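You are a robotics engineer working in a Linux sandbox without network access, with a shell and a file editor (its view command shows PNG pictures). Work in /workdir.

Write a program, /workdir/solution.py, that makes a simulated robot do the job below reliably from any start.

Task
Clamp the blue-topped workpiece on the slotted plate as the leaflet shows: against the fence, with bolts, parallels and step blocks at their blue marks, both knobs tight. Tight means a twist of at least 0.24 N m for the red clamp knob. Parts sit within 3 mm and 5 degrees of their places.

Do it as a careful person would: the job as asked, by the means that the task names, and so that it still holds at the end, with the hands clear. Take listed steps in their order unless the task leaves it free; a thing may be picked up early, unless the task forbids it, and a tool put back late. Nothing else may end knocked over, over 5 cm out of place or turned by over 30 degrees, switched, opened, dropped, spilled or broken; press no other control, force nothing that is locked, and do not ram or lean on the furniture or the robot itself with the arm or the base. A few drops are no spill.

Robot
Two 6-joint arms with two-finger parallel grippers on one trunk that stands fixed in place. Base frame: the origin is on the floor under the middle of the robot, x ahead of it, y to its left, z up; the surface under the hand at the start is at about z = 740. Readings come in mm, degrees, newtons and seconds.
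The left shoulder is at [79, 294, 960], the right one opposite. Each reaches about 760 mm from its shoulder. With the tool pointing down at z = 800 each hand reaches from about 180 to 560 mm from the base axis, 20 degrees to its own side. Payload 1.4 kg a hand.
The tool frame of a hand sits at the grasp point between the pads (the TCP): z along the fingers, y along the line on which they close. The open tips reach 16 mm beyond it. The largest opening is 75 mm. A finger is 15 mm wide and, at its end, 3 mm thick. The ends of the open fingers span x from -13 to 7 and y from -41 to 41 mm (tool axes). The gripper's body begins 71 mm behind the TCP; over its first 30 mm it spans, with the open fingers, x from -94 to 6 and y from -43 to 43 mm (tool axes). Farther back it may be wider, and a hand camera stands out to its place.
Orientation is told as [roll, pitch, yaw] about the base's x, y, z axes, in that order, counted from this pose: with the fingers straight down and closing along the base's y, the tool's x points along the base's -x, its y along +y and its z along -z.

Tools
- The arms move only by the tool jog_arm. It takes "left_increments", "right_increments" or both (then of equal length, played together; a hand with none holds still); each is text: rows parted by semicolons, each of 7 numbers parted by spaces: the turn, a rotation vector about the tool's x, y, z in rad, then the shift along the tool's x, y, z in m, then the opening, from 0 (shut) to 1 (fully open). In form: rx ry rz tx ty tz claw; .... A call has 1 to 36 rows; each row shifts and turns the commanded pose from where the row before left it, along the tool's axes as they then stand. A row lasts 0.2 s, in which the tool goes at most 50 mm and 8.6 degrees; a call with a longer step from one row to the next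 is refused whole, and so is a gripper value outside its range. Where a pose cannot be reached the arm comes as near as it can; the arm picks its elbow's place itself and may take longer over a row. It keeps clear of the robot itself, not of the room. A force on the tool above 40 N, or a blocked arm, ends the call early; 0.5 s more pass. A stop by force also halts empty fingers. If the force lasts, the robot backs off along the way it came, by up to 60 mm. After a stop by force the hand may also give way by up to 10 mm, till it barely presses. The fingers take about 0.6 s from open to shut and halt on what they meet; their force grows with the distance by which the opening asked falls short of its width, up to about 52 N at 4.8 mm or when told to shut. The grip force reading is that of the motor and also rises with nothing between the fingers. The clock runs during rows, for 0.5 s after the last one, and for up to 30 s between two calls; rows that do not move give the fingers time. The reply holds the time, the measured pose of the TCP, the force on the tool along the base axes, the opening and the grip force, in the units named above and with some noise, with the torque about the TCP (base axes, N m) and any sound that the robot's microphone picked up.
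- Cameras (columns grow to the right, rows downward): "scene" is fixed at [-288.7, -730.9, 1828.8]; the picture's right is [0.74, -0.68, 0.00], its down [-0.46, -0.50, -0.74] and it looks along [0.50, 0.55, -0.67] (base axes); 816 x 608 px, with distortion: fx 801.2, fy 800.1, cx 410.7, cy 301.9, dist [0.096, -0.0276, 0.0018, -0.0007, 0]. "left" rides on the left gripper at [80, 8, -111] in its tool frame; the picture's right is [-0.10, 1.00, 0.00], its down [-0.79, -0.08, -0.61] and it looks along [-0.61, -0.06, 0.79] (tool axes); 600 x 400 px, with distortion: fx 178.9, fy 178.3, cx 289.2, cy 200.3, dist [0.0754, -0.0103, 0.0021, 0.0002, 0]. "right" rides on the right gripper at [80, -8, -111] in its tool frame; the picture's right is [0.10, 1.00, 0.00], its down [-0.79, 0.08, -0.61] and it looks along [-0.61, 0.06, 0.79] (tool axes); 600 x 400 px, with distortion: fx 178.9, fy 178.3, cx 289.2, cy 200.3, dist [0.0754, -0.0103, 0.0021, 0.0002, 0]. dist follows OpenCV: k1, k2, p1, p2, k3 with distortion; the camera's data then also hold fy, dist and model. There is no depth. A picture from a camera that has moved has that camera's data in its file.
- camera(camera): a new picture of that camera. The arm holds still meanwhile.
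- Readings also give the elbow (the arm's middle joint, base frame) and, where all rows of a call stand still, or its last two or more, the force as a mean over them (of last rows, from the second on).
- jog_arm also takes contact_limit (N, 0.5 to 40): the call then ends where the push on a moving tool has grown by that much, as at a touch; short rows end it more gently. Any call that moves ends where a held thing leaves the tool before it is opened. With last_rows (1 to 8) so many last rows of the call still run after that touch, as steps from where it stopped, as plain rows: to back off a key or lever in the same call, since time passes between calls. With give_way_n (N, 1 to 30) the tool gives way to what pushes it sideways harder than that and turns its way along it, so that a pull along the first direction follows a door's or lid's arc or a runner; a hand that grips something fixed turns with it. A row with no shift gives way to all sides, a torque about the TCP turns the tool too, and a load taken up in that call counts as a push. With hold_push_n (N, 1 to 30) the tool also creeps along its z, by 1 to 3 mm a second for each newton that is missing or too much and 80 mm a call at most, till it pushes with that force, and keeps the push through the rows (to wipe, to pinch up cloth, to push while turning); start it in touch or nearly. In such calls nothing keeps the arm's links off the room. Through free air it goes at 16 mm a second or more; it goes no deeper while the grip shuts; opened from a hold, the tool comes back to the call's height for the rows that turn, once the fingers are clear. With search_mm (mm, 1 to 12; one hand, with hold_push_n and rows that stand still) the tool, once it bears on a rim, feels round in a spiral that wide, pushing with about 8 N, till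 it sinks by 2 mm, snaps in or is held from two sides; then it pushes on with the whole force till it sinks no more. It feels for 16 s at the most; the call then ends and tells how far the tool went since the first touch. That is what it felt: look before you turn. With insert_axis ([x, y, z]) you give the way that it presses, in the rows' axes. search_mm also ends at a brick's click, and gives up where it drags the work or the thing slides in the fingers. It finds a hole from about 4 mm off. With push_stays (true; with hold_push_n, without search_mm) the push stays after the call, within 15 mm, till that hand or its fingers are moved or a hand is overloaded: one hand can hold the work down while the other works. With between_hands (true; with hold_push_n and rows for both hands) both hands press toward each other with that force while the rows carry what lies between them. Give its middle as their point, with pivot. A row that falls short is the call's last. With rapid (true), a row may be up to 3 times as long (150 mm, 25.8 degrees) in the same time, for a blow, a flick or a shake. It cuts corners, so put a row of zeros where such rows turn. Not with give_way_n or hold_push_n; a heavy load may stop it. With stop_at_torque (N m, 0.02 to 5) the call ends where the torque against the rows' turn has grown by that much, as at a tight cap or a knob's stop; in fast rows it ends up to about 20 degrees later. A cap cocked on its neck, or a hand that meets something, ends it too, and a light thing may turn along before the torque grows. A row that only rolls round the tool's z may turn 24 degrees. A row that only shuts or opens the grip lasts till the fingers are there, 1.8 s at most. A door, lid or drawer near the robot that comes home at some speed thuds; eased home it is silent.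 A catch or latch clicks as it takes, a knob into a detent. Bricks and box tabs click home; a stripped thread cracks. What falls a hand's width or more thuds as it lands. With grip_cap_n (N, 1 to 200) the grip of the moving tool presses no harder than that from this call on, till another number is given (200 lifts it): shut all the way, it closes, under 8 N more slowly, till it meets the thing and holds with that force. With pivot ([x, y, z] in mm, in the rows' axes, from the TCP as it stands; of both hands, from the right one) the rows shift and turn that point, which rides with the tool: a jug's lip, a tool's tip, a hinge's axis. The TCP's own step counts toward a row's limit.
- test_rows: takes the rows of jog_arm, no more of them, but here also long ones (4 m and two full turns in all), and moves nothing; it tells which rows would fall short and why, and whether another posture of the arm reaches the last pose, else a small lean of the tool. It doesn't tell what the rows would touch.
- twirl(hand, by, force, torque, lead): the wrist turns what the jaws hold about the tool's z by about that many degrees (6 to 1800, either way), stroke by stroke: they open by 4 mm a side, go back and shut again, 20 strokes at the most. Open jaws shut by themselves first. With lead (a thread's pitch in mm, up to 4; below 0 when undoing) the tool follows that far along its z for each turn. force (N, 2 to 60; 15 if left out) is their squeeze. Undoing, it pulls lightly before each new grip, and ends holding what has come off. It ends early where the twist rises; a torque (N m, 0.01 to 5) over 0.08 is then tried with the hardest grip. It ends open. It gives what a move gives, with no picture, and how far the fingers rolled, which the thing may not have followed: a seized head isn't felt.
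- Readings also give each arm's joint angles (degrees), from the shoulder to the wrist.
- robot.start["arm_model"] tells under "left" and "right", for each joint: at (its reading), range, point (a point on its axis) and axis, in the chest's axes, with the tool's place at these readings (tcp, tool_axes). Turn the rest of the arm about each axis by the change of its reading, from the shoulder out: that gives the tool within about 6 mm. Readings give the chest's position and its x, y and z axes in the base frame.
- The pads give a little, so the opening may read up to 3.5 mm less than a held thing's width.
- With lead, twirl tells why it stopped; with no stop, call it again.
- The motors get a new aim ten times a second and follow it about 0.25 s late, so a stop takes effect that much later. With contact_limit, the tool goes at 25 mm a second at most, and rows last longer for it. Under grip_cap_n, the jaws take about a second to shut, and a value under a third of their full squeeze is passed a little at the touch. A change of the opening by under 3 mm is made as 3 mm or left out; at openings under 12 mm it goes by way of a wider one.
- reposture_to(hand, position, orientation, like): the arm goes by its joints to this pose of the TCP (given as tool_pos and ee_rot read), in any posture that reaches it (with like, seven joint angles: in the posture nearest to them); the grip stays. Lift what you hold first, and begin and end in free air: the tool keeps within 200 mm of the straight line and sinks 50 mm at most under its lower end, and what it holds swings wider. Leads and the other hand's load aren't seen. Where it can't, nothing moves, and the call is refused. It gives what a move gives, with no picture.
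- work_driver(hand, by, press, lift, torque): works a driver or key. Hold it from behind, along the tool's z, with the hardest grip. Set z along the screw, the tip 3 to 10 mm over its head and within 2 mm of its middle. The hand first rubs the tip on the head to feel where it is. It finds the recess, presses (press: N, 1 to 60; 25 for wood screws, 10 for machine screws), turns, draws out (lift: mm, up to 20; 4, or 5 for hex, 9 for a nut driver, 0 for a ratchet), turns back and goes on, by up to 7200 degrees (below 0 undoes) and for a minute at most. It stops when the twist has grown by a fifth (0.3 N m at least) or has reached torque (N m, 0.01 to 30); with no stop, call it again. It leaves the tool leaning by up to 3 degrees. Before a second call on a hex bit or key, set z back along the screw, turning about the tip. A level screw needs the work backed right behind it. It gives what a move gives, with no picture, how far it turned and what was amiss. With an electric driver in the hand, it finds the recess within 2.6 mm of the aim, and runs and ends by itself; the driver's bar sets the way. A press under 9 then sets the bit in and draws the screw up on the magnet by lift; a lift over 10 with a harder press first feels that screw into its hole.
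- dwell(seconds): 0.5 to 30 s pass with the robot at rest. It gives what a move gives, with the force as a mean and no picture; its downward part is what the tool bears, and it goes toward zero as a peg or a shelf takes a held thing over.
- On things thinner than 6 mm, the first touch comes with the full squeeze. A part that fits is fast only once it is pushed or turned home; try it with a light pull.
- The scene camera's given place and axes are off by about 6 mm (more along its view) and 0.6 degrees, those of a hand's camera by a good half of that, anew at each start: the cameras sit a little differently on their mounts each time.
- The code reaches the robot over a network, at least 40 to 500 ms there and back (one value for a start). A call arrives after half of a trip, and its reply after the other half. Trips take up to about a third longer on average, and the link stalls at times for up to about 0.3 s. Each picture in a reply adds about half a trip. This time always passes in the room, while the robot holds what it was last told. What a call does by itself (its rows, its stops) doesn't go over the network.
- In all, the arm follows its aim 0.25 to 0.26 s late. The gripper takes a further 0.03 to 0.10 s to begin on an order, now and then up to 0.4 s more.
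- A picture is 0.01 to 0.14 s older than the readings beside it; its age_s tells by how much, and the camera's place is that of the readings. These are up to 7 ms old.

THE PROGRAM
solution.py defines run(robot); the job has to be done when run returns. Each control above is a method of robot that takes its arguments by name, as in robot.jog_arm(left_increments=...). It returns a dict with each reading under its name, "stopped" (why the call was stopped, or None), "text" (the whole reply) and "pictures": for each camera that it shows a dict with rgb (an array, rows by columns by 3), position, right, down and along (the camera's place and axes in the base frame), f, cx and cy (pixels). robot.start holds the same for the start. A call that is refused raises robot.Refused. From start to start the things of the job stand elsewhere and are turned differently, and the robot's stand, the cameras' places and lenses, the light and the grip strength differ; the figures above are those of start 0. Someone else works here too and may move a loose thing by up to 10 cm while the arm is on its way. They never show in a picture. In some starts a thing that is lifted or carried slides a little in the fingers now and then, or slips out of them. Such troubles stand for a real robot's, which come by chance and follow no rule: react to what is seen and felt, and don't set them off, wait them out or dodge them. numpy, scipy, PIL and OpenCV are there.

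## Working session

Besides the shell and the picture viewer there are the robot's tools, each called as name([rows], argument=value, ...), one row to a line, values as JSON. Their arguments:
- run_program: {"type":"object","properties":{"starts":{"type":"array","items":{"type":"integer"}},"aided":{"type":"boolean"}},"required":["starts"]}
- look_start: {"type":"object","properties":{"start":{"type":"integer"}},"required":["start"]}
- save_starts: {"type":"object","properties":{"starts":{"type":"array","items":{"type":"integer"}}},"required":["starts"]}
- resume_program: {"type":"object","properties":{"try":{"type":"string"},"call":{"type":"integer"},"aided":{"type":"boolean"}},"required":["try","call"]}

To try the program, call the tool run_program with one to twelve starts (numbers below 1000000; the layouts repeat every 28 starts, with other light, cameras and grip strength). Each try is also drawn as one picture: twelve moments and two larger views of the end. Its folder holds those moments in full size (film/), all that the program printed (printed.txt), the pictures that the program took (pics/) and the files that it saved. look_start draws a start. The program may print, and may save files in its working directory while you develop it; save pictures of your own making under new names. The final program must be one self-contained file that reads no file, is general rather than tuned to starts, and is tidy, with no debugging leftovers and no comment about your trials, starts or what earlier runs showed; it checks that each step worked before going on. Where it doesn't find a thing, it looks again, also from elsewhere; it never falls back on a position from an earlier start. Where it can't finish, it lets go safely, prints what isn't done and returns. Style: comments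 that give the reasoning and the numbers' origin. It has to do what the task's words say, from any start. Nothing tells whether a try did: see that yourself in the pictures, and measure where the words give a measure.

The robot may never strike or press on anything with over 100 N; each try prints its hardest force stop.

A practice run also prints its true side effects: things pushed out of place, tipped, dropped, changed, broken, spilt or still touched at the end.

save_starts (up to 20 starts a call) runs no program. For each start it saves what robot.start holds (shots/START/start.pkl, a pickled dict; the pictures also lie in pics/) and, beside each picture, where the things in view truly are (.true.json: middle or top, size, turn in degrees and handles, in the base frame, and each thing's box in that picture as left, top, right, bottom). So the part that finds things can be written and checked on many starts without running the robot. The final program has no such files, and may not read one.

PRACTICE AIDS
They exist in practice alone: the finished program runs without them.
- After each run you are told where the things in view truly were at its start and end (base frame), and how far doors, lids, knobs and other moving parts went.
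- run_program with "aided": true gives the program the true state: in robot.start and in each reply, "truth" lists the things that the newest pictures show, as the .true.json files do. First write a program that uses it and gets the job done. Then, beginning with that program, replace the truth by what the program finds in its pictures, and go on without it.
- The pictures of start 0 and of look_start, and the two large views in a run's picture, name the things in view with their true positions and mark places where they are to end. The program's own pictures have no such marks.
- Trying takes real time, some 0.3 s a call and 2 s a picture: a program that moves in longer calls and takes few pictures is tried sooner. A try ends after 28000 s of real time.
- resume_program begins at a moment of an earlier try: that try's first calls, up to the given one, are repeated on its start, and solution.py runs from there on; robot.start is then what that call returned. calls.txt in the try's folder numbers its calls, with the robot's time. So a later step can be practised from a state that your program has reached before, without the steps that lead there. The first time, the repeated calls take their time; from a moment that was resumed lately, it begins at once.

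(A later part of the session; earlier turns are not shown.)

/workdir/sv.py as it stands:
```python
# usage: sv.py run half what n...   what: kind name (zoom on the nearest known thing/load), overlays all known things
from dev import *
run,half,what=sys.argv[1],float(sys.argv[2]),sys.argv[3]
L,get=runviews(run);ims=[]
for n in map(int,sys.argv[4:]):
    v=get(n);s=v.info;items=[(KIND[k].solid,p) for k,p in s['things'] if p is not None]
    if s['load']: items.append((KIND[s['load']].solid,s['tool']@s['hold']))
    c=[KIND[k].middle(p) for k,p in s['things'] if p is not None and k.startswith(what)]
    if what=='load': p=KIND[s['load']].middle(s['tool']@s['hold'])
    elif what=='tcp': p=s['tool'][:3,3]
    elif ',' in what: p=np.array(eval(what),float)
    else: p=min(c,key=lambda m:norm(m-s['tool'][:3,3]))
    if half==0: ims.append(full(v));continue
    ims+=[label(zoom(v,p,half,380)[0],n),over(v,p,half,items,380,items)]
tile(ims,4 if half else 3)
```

View /workdir/tmp/t.png

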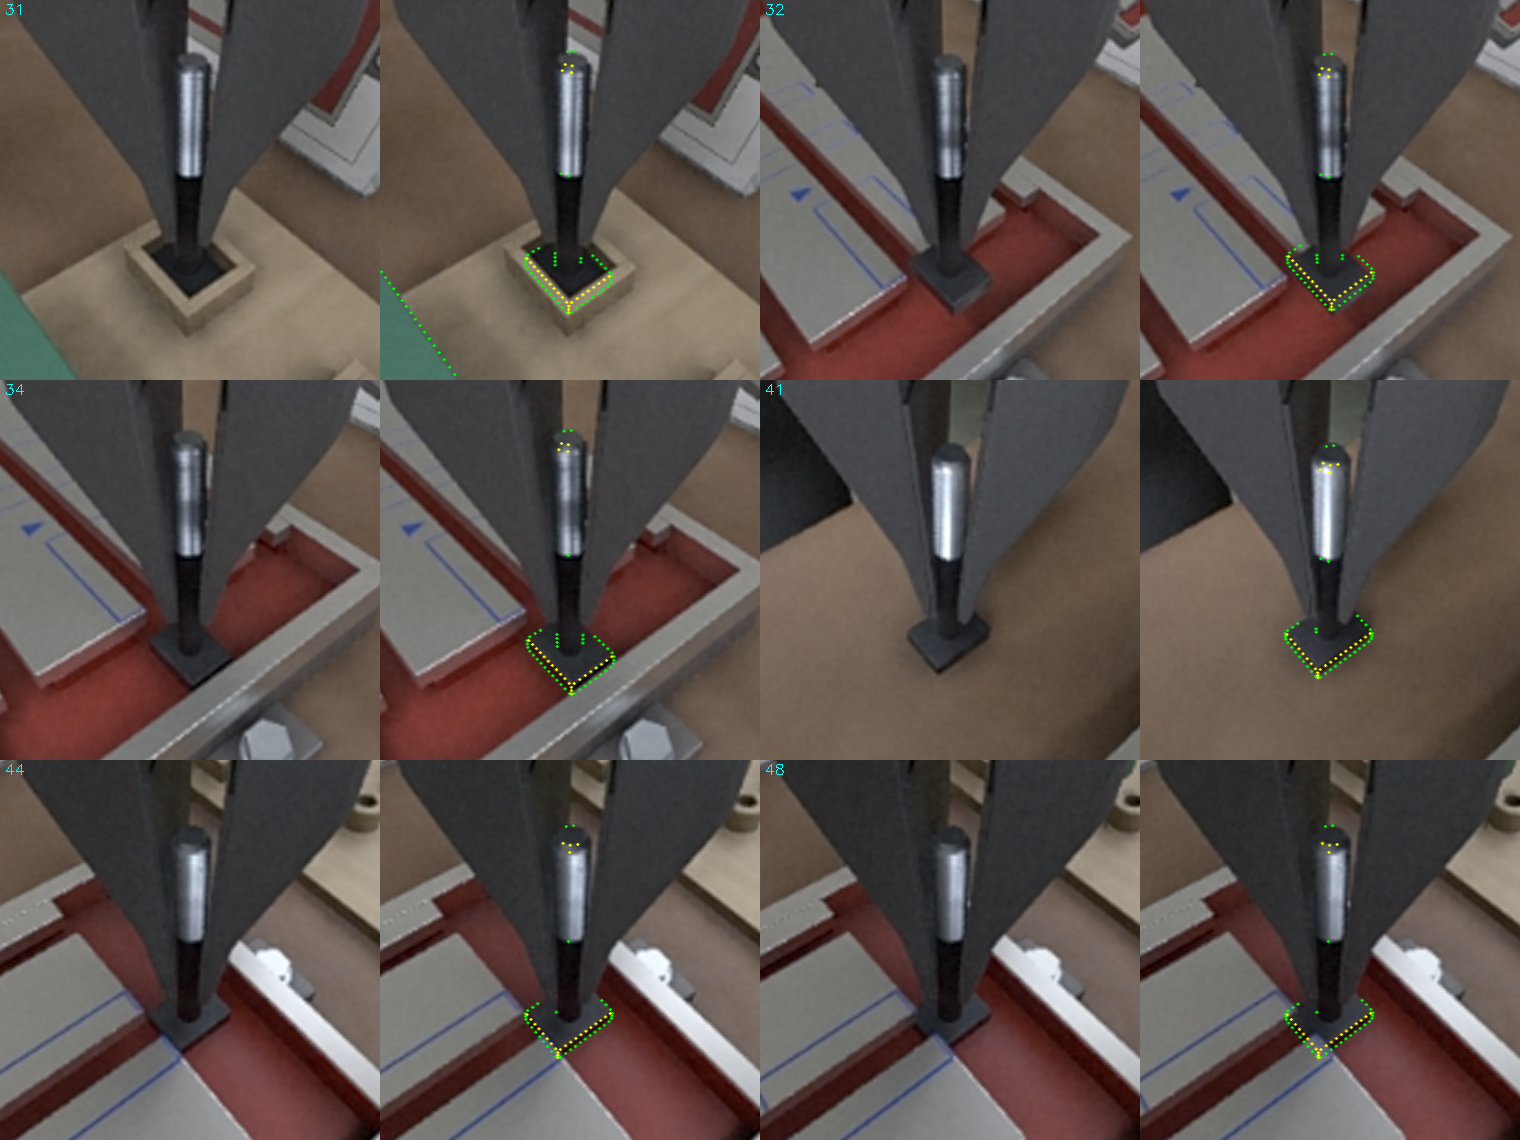

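```bash
cd /workdir && awk '/pick workpiece/,/DONE workpiece/' runs/020_start7/dbg.txt | grep -v "load s=" | cut -c1-130 | tail -22; awk '/DONE step block -1/,/DONE step block 1/' runs/020_start7/dbg.txt | grep -v "load s=" | cut -c1-130 | tail -18;  grep settle runs/020_start7/dbg.txt | awk '{c[$2]++} END{for(k in c) print k,c[k]}' | sort -n | tr '\n' ';'; grep "^     sight" runs/020_start7/dbg.txt | cut -c11-26 | tr '\n' ';'
```

```text
    snap 191 l t=882 plate n=392 s=0.79 [ 0.4 -0.3  0.6 -0.1 -0.1  0. ]
     sight c=0.91 s=0.68 n=233
   track workpiece (-153.6 252.8 -29.4 yaw 173.6 tilt 0.2) moved [ 0.3 -0.2  0.1 -0.   0.   0.2] err [ 0.4 -0.2  0.8] yaw -0
     settle 1 [ 0.16 -1.26  1.59 -0.13 -0.05  0.06] ()
     settle 0 [ 0.92 -0.15  0.18 -0.01 -0.09  0.11] ()
     grip 0.0 -> 49.4
    snap 192 l t=886 plate n=380 s=0.78 [-0.2 -0.1  0.   0.  -0.  -0. ]
   see_load SLID (-153.4 252.6 -29.4 yaw -6.4 tilt 0.5) err [ 0.6 -0.5  0.8] yaw -0
    snap 193 l t=894 plate n=510 s=0.88 [ 0.   0.2  0.1  0.1 -0.1 -0.1]
   see_load  (-4.9 0.6 31.0 yaw -89.9 tilt 0.5) err [0.2 0.6 1.2] yaw 0 T1
    snap 194 l t=896 plate n=473 s=0.88 [-0.1 -0.3 -0.3 -0.  -0.   0. ]
   see_load  (-1.5 -1.2 20.4 yaw -90.6 tilt 0.4) err [0.5 0.9 0.6] yaw 0 T1
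     settle 1 [-1.24  1.17 -3.13  0.18  0.25  0.28] (2,)
    snap 195 l t=897 plate n=471 s=0.87 [ 0.  -0.  -0.1  0.  -0.   0. ]
   see_load  (-0.4 -0.6 18.8 yaw -90.3 tilt 0.2) err [0.6 0.4 1. ] yaw -0
     settle 0 [-0.79  0.64 -2.85  0.13  0.2   0.32] (2,)
  approach ->-0.7 (0.5 -1.2 16.7 yaw -90.3 tilt 0.3) F [-3.6, 5.6, 0.8]
     grip 66.3 -> 66.4
    snap 196 l t=903 plate n=587 s=0.89 [-0.1 -0.   0.4 -0.   0.  -0. ]
     sight c=0.44 s=0.67 n=227
   track workpiece (0.2 -1.6 15.5 yaw -90.2 tilt 0.1) moved [ 0.5 -0.4 -0.5 -0.   0.1 -0.2] err [ 0.2  0.4 -0.3] yaw -0
DONE workpiece 0 (0.2 -1.6 15.5 yaw -90.2 tilt 0.1) call 730 t=903 cpu 61
     settle 6 [ 0.39  1.1  -0.19  0.23 -0.16 -0.01] ()
     grip 0.0 -> 26.6
    snap 210 l t=972 plate n=255 s=0.72 [-0.1 -0.2  0.5 -0.1  0.  -0. ]
   see_load  (176.3 304.4 -29.2 yaw 4.8 tilt 0.3) err [ 0.4 -1.6  0.5] yaw -1
    snap 211 l t=980 plate n=540 s=0.82 [ 0.5  0.2 -0.3  0.  -0.   0.1]
   see_load  (0.7 76.2 15.3 yaw 89.9 tilt 1.2) err [ 1.1  0.1 -1. ] yaw -1 T1
    snap 212 l t=982 plate n=494 s=0.79 [ 0.2 -0.4  0.4 -0.  -0.1 -0. ]
   see_load  (-1.4 77.7 0.6 yaw 90.1 tilt 0.6) err [ 1.8 -0.4 -0.7] yaw -1 T1
     settle 7 [-0.64 -0.16  0.37 -0.59  0.21 -0.16] (2,)
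    snap 213 l t=989 plate n=483 s=0.81 [-0.1 -0.1  0.2 -0.  -0.   0. ]
   see_load  (0.2 78.8 -0.5 yaw 90.2 tilt 0.7) err [ 1.2 -0.4 -0.8] yaw -1 T1
     settle 0 [-0.25 -0.61  0.48 -0.64  0.21 -0.16] (2,)
  approach ->0.7 (0.7 78.5 -0.7 yaw 90.0 tilt 0.7) F [-3.0, 3.4, 0.0]
     grip 40.5 -> 40.5
    snap 214 l t=994 plate n=548 s=0.81 [ 0.   0.  -0.1  0.1 -0.  -0. ]
     sight c=0.78 s=0.53 n=131
   track step block (-1.0 78.8 -0.3 yaw 91.2 tilt 0.0) moved [ 0.3  1.7 -0.3  0.  -0.   1.2] err [ 1.  -0.2  0.4] yaw 0
DONE step block 1 (-1.0 78.8 -0.3 yaw 91.2 tilt 0.0) call 791 t=994 cpu 67
0 38;1 38;2 22;3 14;4 8;5 5;6 11;7 22; c=0.96 s=0.41 n; c=0.97 s=0.36 n; c=1.07 s=0.58 n; c=1.06 s=0.57 n; c=1.00 s=0.61 n; c=1.00 s=0.64 n; c=0.48 s=0.72 n; c=0.89 s=0.39 n; c=0.91 s=0.43 n; c=0.57 s=0.60 n; c=0.89 s=0.58 n; c=0.90 s=0.60 n; c=0.92 s=0.49 n; c=0.91 s=0.45 n; c=0.85 s=0.89 n; c=0.94 s=0.82 n; c=0.90 s=0.84 n; c=0.40 s=0.79 n; c=0.93 s=0.85 n; c=0.91 s=0.77 n; c=0.50 s=0.80 n; c=0.91 s=0.71 n; c=0.91 s=0.68 n; c=0.44 s=0.67 n; c=0.57 s=0.70 n; c=0.54 s=0.72 n; c=0.71 s=0.80 n; c=0.77 s=0.64 n; c=0.75 s=0.69 n; c=0.78 s=0.53 n; c=0.79 s=0.68 n; c=0.71 s=0.61 n; c=0.76 s=0.71 n; c=0.68 s=0.66 n; c=0.84 s=0.55 n; c=0.85 s=0.62 n; c=0.83 s=0.63 n; c=0.66 s=0.73 n; c=0.78 s=0.55 n; c=0.80 s=0.55 n; c=0.74 s=0.65 n; c=0.67 s=0.64 n; c=0.81 s=0.53 n; c=0.76 s=0.54 n; c=0.52 s=0.53 n;
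```

```bash
cd /workdir && export OMP_NUM_THREADS=1 && grep -B3 "see_load SLID (95.7\|see_load SLID (-58.9\|see_load SLID (32.5" runs/020_start7/dbg.txt | cut -c1-100; python sv.py 020_start7 50 tcp 209 210 211 213
```

```text
    snap 154 r t=679 plate n=877 s=0.82 [-0.7  1.3  0.   0.  -0.   0.2]
     load s=0.62 n=63 [ 1.7  0.   0.8 -0.3 -0.8  0.2] d2=312
     load s=0.77 n=66 [-0.1  0.   3.4 -0.4  0.1  0. ] d2=499
   see_load SLID (32.5 -2.5 12.3 yaw 89.9 tilt 0.5) err [ 1.7  0.4 -1.5] yaw 1 T2
--
    snap 228 l t=1085 plate n=260 s=0.85 [-0.1 -0.2 -0.1 -0.   0.  -0. ]
     load s=0.61 n=94 [-1.2 -0.  -0.1 -0.2  0.2  0. ] d2=76
     load s=0.63 n=92 [-1.6 -0.1  0.7 -0.1 -0.2 -0. ] d2=92
   see_load SLID (95.7 226.7 -30.3 yaw 120.3 tilt 0.8) err [ 0.7 -0.4 -0.1] yaw 0
--
    snap 249 l t=1199 plate n=0 s=0.00 UNLOCKED
     load s=0.48 n=89 [-1.5 -0.1 -0.3 -0.  -0.4  0.1] d2=92
     load s=0.48 n=89 [-1.7 -0.1 -0.2  0.1 -0.4  0.2] d2=121
   see_load SLID (-58.9 327.0 -28.8 yaw 36.9 tilt 0.2) err [ 0.  -0.   1.4] yaw -0
```

View /workdir/tmp/t.png

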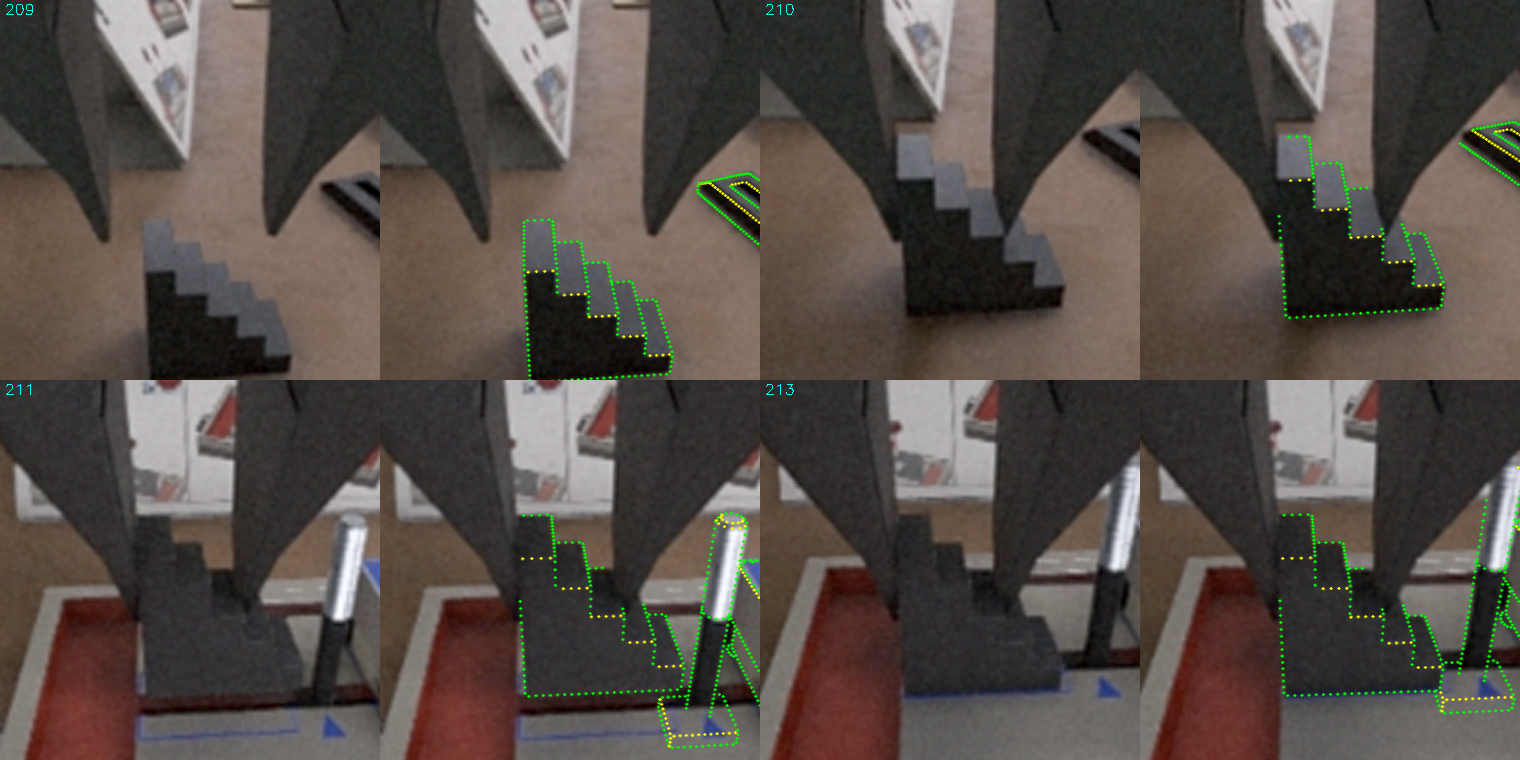

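```bash
cd /workdir && ls && wc -l src/* exp/*
```

```text
build.py
cal1.py
cal2.py
cal3.py
dbg.txt
dev.py
ds.py
ed.py
exp
fing1.py
geo.py
kin.py
lib0.py
mont.py
pics
plot.py
rect.py
runs
shots
sl.sh
solution.py
src
start0
sv.py
t_asg.py
t_asg2.py
t_close.py
t_find.py
t_fing.py
t_fing2.py
t_insp.py
t_org.py
t_plan.py
tab.py
tmp
vis0.py
   110 src/10_geometry.py
   123 src/20_solids.py
    90 src/30_models.py
   243 src/35_parts.py
   167 src/40_vision.py
   235 src/45_finder.py
   289 src/50_arm.py
   121 src/60_bench.py
   179 src/70_rig.py
   110 src/75_scout.py
   167 src/80_planner.py
   228 src/85_handler.py
   118 src/90_job.py
    18 exp/e1.py
    13 exp/e2.py
    32 exp/e3.py
    27 exp/e4.py
     9 exp/e5.py
    25 exp/e6.py
    87 exp/log.py
    34 exp/servo1.py
     9 exp/truth.py
  2434 total
```

```bash
cd /workdir && cat src/10_geometry.py src/20_solids.py src/30_models.py
```

```text
import contextlib
import functools

import cv2
import numpy as np
from scipy.spatial import ConvexHull
from scipy.spatial.transform import Rotation

# ---------------------------------------------------------------- rigid motions
# A pose is a 4 x 4 matrix; lengths are in mm and angles in degrees throughout.

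X, Y, Z = 0, 1, 2


def shift(x=0.0, y=0.0, z=0.0):
    pose = np.eye(4)
    pose[:3, 3] = x, y, z
    return pose


def turn(axis, degrees):
    """Rotation about a coordinate axis; an array of angles gives an array of poses."""
    a = np.radians(degrees)
    pose = np.zeros(np.shape(a) + (4, 4)) + np.eye(4)
    i, j = (axis + 1) % 3, (axis + 2) % 3
    pose[..., i, i] = pose[..., j, j] = np.cos(a)
    pose[..., j, i], pose[..., i, j] = np.sin(a), -np.sin(a)
    return pose


def twist(step):
    """The pose of a shift (first three numbers) and a rotation vector (last three)."""
    pose = shift(*step[:3])
    pose[:3, :3] = cv2.Rodrigues(np.radians(np.array(step[3:], float)))[0]
    return pose


def untwist(pose):
    angles = Rotation.from_matrix(pose[..., :3, :3]).as_rotvec(degrees=True)
    return np.concatenate([pose[..., :3, 3], angles], -1)


inv = np.linalg.inv
norm = np.linalg.norm


def apply(pose, points):
    return points @ np.swapaxes(pose[..., :3, :3], -1, -2) + pose[..., None, :3, 3]


def unit(vectors):
    return vectors / (norm(vectors, axis=-1, keepdims=True) + 1e-12)


def grid(*axes):
    """All combinations of the given values, one to a row."""
    return np.stack(np.meshgrid(*axes, indexing="ij"), -1).reshape(-1, len(axes)).astype(float)


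# ---------------------------------------------------------------- arm kinematics
# Link lengths and joint ranges are those of robot.start["arm_model"]. `side` is +1 for the
# left arm and -1 for its mirror image, the right one. The third of the seven joints in the
# readings is a dummy and is left out.

SHOULDER = np.array([60.0, 300.0, 960.0])
UPPER_ARM, FOREARM, ELBOW_OFFSET, SHOULDER_OFFSET = 264.0, 245.0, 60.0, 20.0
WRIST, HAND, TCP_OFFSET = 73.9, 166.4, 44.0
JOINT_MIN = np.array([-148.0, -88.0, 15.0, -88.0, 2.0, -118.0])
JOINT_MAX = np.array([173.0, 118.0, 175.0, 88.0, 178.0, 118.0])
FINGERS_DOWN = turn(Y, 180)


def forward(q, side):
    """The tool's pose in the base frame for the joint angles q[..., 6]."""
    return (shift(*SHOULDER * [1, side, 1]) @ turn(Z, -side * q[..., 0]) @ shift(SHOULDER_OFFSET)
            @ turn(Y, q[..., 1]) @ shift(z=UPPER_ARM)
            @ turn(Y, q[..., 2]) @ shift(-ELBOW_OFFSET, 0, FOREARM)
            @ turn(Y, q[..., 3]) @ shift(z=WRIST)
            @ turn(X, -side * (q[..., 4] - 90)) @ turn(Z, -side * q[..., 5])
            @ shift(TCP_OFFSET, 0, HAND))


def backward(pose, side):
    """Joint angles (elbow up) for tool poses; NaN where the arm is too short."""
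    wrist = (pose @ [-TCP_OFFSET, 0, -HAND, 1])[..., :3] - SHOULDER * [1, side, 1]
    azimuth = np.degrees(np.arctan2(wrist[..., 1], wrist[..., 0]))
    m = turn(Z, -azimuth) @ pose
    pitch = np.arctan2(m[..., 0, 2], m[..., 2, 2]) % (2 * np.pi)
    out = np.hypot(wrist[..., 0], wrist[..., 1]) - SHOULDER_OFFSET - WRIST * np.sin(pitch)
    up = wrist[..., 2] - WRIST * np.cos(pitch)
    lower = np.hypot(FOREARM, ELBOW_OFFSET)
    cos = (out ** 2 + up ** 2 - UPPER_ARM ** 2 - lower ** 2) / (2 * UPPER_ARM * lower)
    bend = np.arccos(np.where(abs(cos) <= 1, cos, np.nan))
    lift = np.arctan2(out, up) - np.arctan2(lower * np.sin(bend), UPPER_ARM + lower * cos)
    elbow = bend + np.arctan2(ELBOW_OFFSET, FOREARM)
    rest = np.degrees([lift, elbow, pitch - lift - elbow,
                       np.pi / 2 + side * np.arcsin(m[..., 1, 2].clip(-1, 1)),
                       -side * np.arctan2(m[..., 1, 0], m[..., 1, 1])])
    return np.stack([-side * azimuth, *rest], -1)


def joint_room(q):
    """Degrees to the nearest joint limit; negative where the pose is out of reach."""
    return np.nan_to_num(np.minimum(q - JOINT_MIN, JOINT_MAX - q).min(-1), nan=-99.0)


def jacobian(function, x, step=1e-3):
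    """Derivative of a pose by the numbers x, as twists in the pose's own axes."""
    home = inv(function(x))
    return untwist(np.array([home @ function(x + e) for e in np.eye(len(x)) * step])).T / step


# ---------------------------------------------------------------- shapes

def box(x0, x1, y0, y1, z0, z1):
    return grid([x0, x1], [y0, y1], [z0, z1])


def circle(radius, z, x=0.0, y=0.0, sides=20):
    """Corners of a level polygon, counter-clockwise."""
    a = np.arange(sides) * 2 * np.pi / sides
    return np.c_[x + radius * np.cos(a), y + radius * np.sin(a), np.full(sides, z)]


def rod(radius, z0, z1, x=0.0, y=0.0, sides=20):
    return np.vstack([circle(radius, z, x, y, sides) for z in (z0, z1)])


def along(a, b, spacing):
    """Evenly spread points between a and b, without the ends."""
    count = max(1, round(norm(b - a) / spacing))
    return a + (b - a) * (np.arange(count)[:, None] + 0.5) / count


class Marks:
    """Points along lines that show in a picture, with each line's direction.

    `tint` is the colour by which the left side of a line outshines its right side (zero: any
    difference will do); where `stroke` is set, it is that of a drawn line over its ground.
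    """

    def __init__(self, spacing=3.0):
        self.spacing = spacing
        self.rows = np.zeros((0, 10))

    def add(self, corners, tint=(0, 0, 0), stroke=False, closed=False):
        corners = np.array(corners, float)
        corners = np.pad(corners, ((0, 0), (0, 3 - corners.shape[1])))
        ends = np.roll(corners, -1, 0) if closed else corners[1:]
        for a, b in zip(corners, ends):
            rows = [[*point, *unit(b - a), *tint, stroke] for point in along(a, b, self.spacing)]
            self.rows = np.vstack([self.rows, rows])
        return self

    def edges(self, eye):
        return self.rows, np.ones(len(self.rows), bool)


class Solid:
    """A union of convex pieces, each given by its corners."""

    def __init__(self, *pieces, marks=None):
        self.pieces = pieces
        self.corners = np.vstack(pieces)
        self.middle = (self.corners.min(0) + self.corners.max(0)) / 2
        self.radius = norm(self.corners - self.middle, axis=1).max()
        self.marks = (marks or Marks()).rows
        hulls = [ConvexHull(piece) for piece in pieces]
        faces = [np.unique(hull.equations.round(5), axis=0) for hull in hulls]
        most = max(len(f) for f in faces)
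        self.planes = np.array([np.resize(f, (most, 4)) for f in faces])
        self.creases = self.exposed_creases(hulls)

    def exposed_creases(self, hulls):
        """Rows of point, direction and both face normals, for creases on the union's outside."""
        rows = []
        for hull in hulls:
            for i, neighbours in enumerate(hull.neighbors):
                for j in neighbours[neighbours > i]:
                    n1, n2 = hull.equations[[i, j], :3]
                    if n1 @ n2 < 0.999:
                        a, b = hull.points[np.intersect1d(*hull.simplices[[i, j]])]
                        rows += [[*p, *unit(b - a), *n1, *n2] for p in along(a, b, 2.0)]
        rows = np.array(rows)
        points, n1, n2 = rows[:, :3], rows[:, 6:9], rows[:, 9:]
        exposed = [self.distance(points + 0.3 * unit(a - b) + 0.1 * a) > 0.02
                   for a, b in ((n1, n2), (n2, n1))]
        return rows[exposed[0] & exposed[1]]

    def plane_distances(self, points):
        """Indexed by piece, plane and point."""
        planes = self.planes.astype(np.float32)
        return planes[..., :3] @ points.T.astype(np.float32) + planes[..., 3:]

    def distance(self, points):
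        """Roughly how far points lie outside (negative: inside)."""
        return self.plane_distances(points).max(1).min(0)

    def hides(self, points, eye):
        """Which points have this solid between themselves and the eye."""
        near, far = self.plane_distances(points), self.plane_distances(eye[None])
        with np.errstate(divide="ignore", invalid="ignore"):
            cross = near / (near - far)
        enter = np.where(near > 0, np.where(far < near, cross, 2), 0).max(1)
        leave = np.where((near <= 0) & (far > 0), cross, 1).min(1)
        return (enter < leave).any(0)

    def edges(self, eye):
        """The edge points that face the eye (rows as in Marks), and which of them are sure to
        show: the outline and the marks."""
        points, n1, n2 = self.creases[:, :3], self.creases[:, 6:9], self.creases[:, 9:]
        front1, front2 = (((eye - points) * n).sum(1) > 0 for n in (n1, n2))
        outline = front1 != front2
        keep = outline | (front1 & ((n1 * n2).sum(1) < 0.75))
        rows = np.vstack([np.pad(self.creases[keep, :6], ((0, 0), (0, 4))), self.marks])
        outline = np.r_[outline[keep], np.ones(len(self.marks), bool)]
        lifted = np.vstack([points[keep] + 0.15 * unit(n1 + n2)[keep],
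                            self.marks[:, :3] + 0.3 * unit(eye - self.marks[:, :3])])
        seen = ~self.hides(lifted, eye)
        return rows[seen], outline[seen]

    def skin(self, spacing):
        """Points on all faces, about `spacing` apart."""
        points = []
        for piece in self.pieces:
            for a, b, c in piece[ConvexHull(piece).simplices]:
                count = int(max(norm(b - a), norm(c - a), norm(c - b)) / spacing) + 2
                w = grid(*[np.linspace(0, 1, count)] * 2)
                w = w[w.sum(1) < 1.001]
                points.append(a + w @ [b - a, c - a])
        points = np.vstack(points)
        points = points[np.argsort(-norm(points - self.middle, axis=1))]
        return points[np.unique((points / spacing).round(), axis=0, return_index=True)[1]]


# ---------------------------------------------------------------- the hand
# Tool frame. The finger's outline was triangulated from the hand camera at several openings;
# the body's box is the one in the robot's description, with 4 mm to spare.

MAX_OPENING = 75.0
FINGER_FRONT, FINGER_TIP, FINGER_END = 6.4, 16.0, -7.0
CAMERA_MOUNT = {1: twist([80.3, 7.9, -110.85, -28.46, -31.33, 91.74]),
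                -1: twist([80.3, -7.9, -110.85, -30.54, -27.70, 81.10])}


def finger_solid(margin):
    """The finger on the +y side, with its pad in the plane y = 0."""
    sections = [box(back - margin, FINGER_FRONT + margin, -margin, thickness + margin, z, z)
                for z, back, thickness in ((FINGER_TIP + margin, FINGER_END, 2.6), (8, -11, 3.9),
                                           (-12, -29.5, 7.5), (-72, -88, 32))]
    return Solid(*[np.vstack(pair) for pair in zip(sections, sections[1:])])


def finger_marks(opening):
    """The fingers' outline as the hand's camera sees it."""
    front = FINGER_FRONT
    lines = ([(front, 3.13, 12), (front, 7.47, -12.2), (front, 16.64, -34), (front, 24.05, -52)],
             [(-10.9, 0, 8), (-17.1, 0, 1), (-34, 1.2, -17)],
             [(front, 0.2, 14.6), (front, 2.1, 14.6)])
    marks = Marks(1.2)
    for line in lines:
        for side in (1, -1):
            marks.add((np.array(line) + [0, opening / 2, 0]) * [1, side, 1])
    return marks


FINGER_SHADOW = finger_solid(1.2)
MIRROR = np.diag([1.0, -1, 1, 1])
BODY = Solid(box(-98, 10, -52, 52, -105, -58), rod(38, -250, -105, x=-TCP_OFFSET, sides=12))


# Points that stand for the hand in collision checks. The camera is a 22 mm cube on a stalk.
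FINGER_SKIN = np.vstack([(skin := finger_solid(0).skin(2.5))[skin[:, 2] > -8],
                         (skin := finger_solid(0).skin(4.5))[skin[:, 2] <= -8]])
BODY_SKIN = np.vstack([
    Solid(box(-94, 6, -44, 44, -92, -64)).skin(12),
    *[apply(mount, grid([-11, 0, 11], [-11, 0, 11], [-24, -13, -2])) for mount in CAMERA_MOUNT.values()],
    along(np.array([80, 0, -116]), np.array([-14, 0, -116]), 10),
    circle(75, -190, x=-TCP_OFFSET, sides=12)])
# The few that come nearest to the table as the hand tilts, each with its headroom.
HAND_OUTLINE = np.array([(FINGER_FRONT, 0, FINGER_TIP + 0.5, 1), (FINGER_END, 0, FINGER_TIP + 0.5, 1),
                         (106, 0, -120, 1), (-96, 0, -62, 1)])


def hand_blockers(tool, opening):
    return [(FINGER_SHADOW, tool @ shift(y=opening / 2)), (BODY, tool),
            (FINGER_SHADOW, tool @ MIRROR @ shift(y=opening / 2))]


# ---------------------------------------------------------------- the plate
# The plate's frame is the world frame: origin in the middle of its top, x away from the robot,
# y to the left along the slots. All sizes were measured in close pictures.

TABLE, TABLE_FRONT, TABLE_LEFT, TABLE_RIGHT = -30.2, -195.0, 335.0, -480.0
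SLOT_HALF, SLOT_PITCH, LAND_END = 4.8, 48.0, 102.0
RIM_X, RIM_Y, RIM_WIDTH = 62.0, 134.0, 8.0
BOLT_Y, FENCE_X, PIN_Y, PARALLEL_Y = 43.0, 32.0, 18.0, 20.0
SLOT_FLOOR = -13.5


def plate_marks():
    metal, rim, blue_line, blue_fill = (0, 1, 0), (0, 0, 1), (-0.5, -0.5, 1), (-0.5, -0.5, 1)
    s, p, e, x, y, w = SLOT_HALF, SLOT_PITCH, LAND_END, RIM_X, RIM_Y, RIM_WIDTH
    marks = Marks()
    for near, far in ((s, p - s), (s - p, -s)):
        marks.add([(near, -e), (far, -e), (far, e), (near, e)], metal, closed=True)
    half = [(p + s, e), (p + s, -e), (x, -e), (x, -y), (-x, -y), (-x, -e)]
    marks.add(half + [(-a, -b) for a, b in half], metal, closed=True)
    marks.add(np.array([(-1, -1), (1, -1), (1, 1), (-1, 1)]) * (x + w, y + w), rim, closed=True)
    for end in (1, -1):
        marks.add(circle(4.1, 0, FENCE_X, end * PIN_Y, 12)[::-1], metal, closed=True)
        marks.add([(-7.5, end * BOLT_Y), (-17, end * BOLT_Y + 4), (-17, end * BOLT_Y - 4)],
                  blue_fill, closed=True)
        a, b = end * (PARALLEL_Y - 6.5), end * (PARALLEL_Y + 6.5)
        strokes = [[(s + 1, a), (24, a), (24, b), (s + 1, b)]]
        strokes += [[(-s - 1, k), (s + 1 - p, k)] for k in (a, b)]
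        strokes += [np.array([(s + 1, 53.6), (14, 53.6), (14, e - 2)]) * (k, end) for k in (1, -1)]
        for stroke in strokes:
            marks.add(stroke, blue_line, stroke=True)
    return marks


PLATE_MARKS = plate_marks()
```

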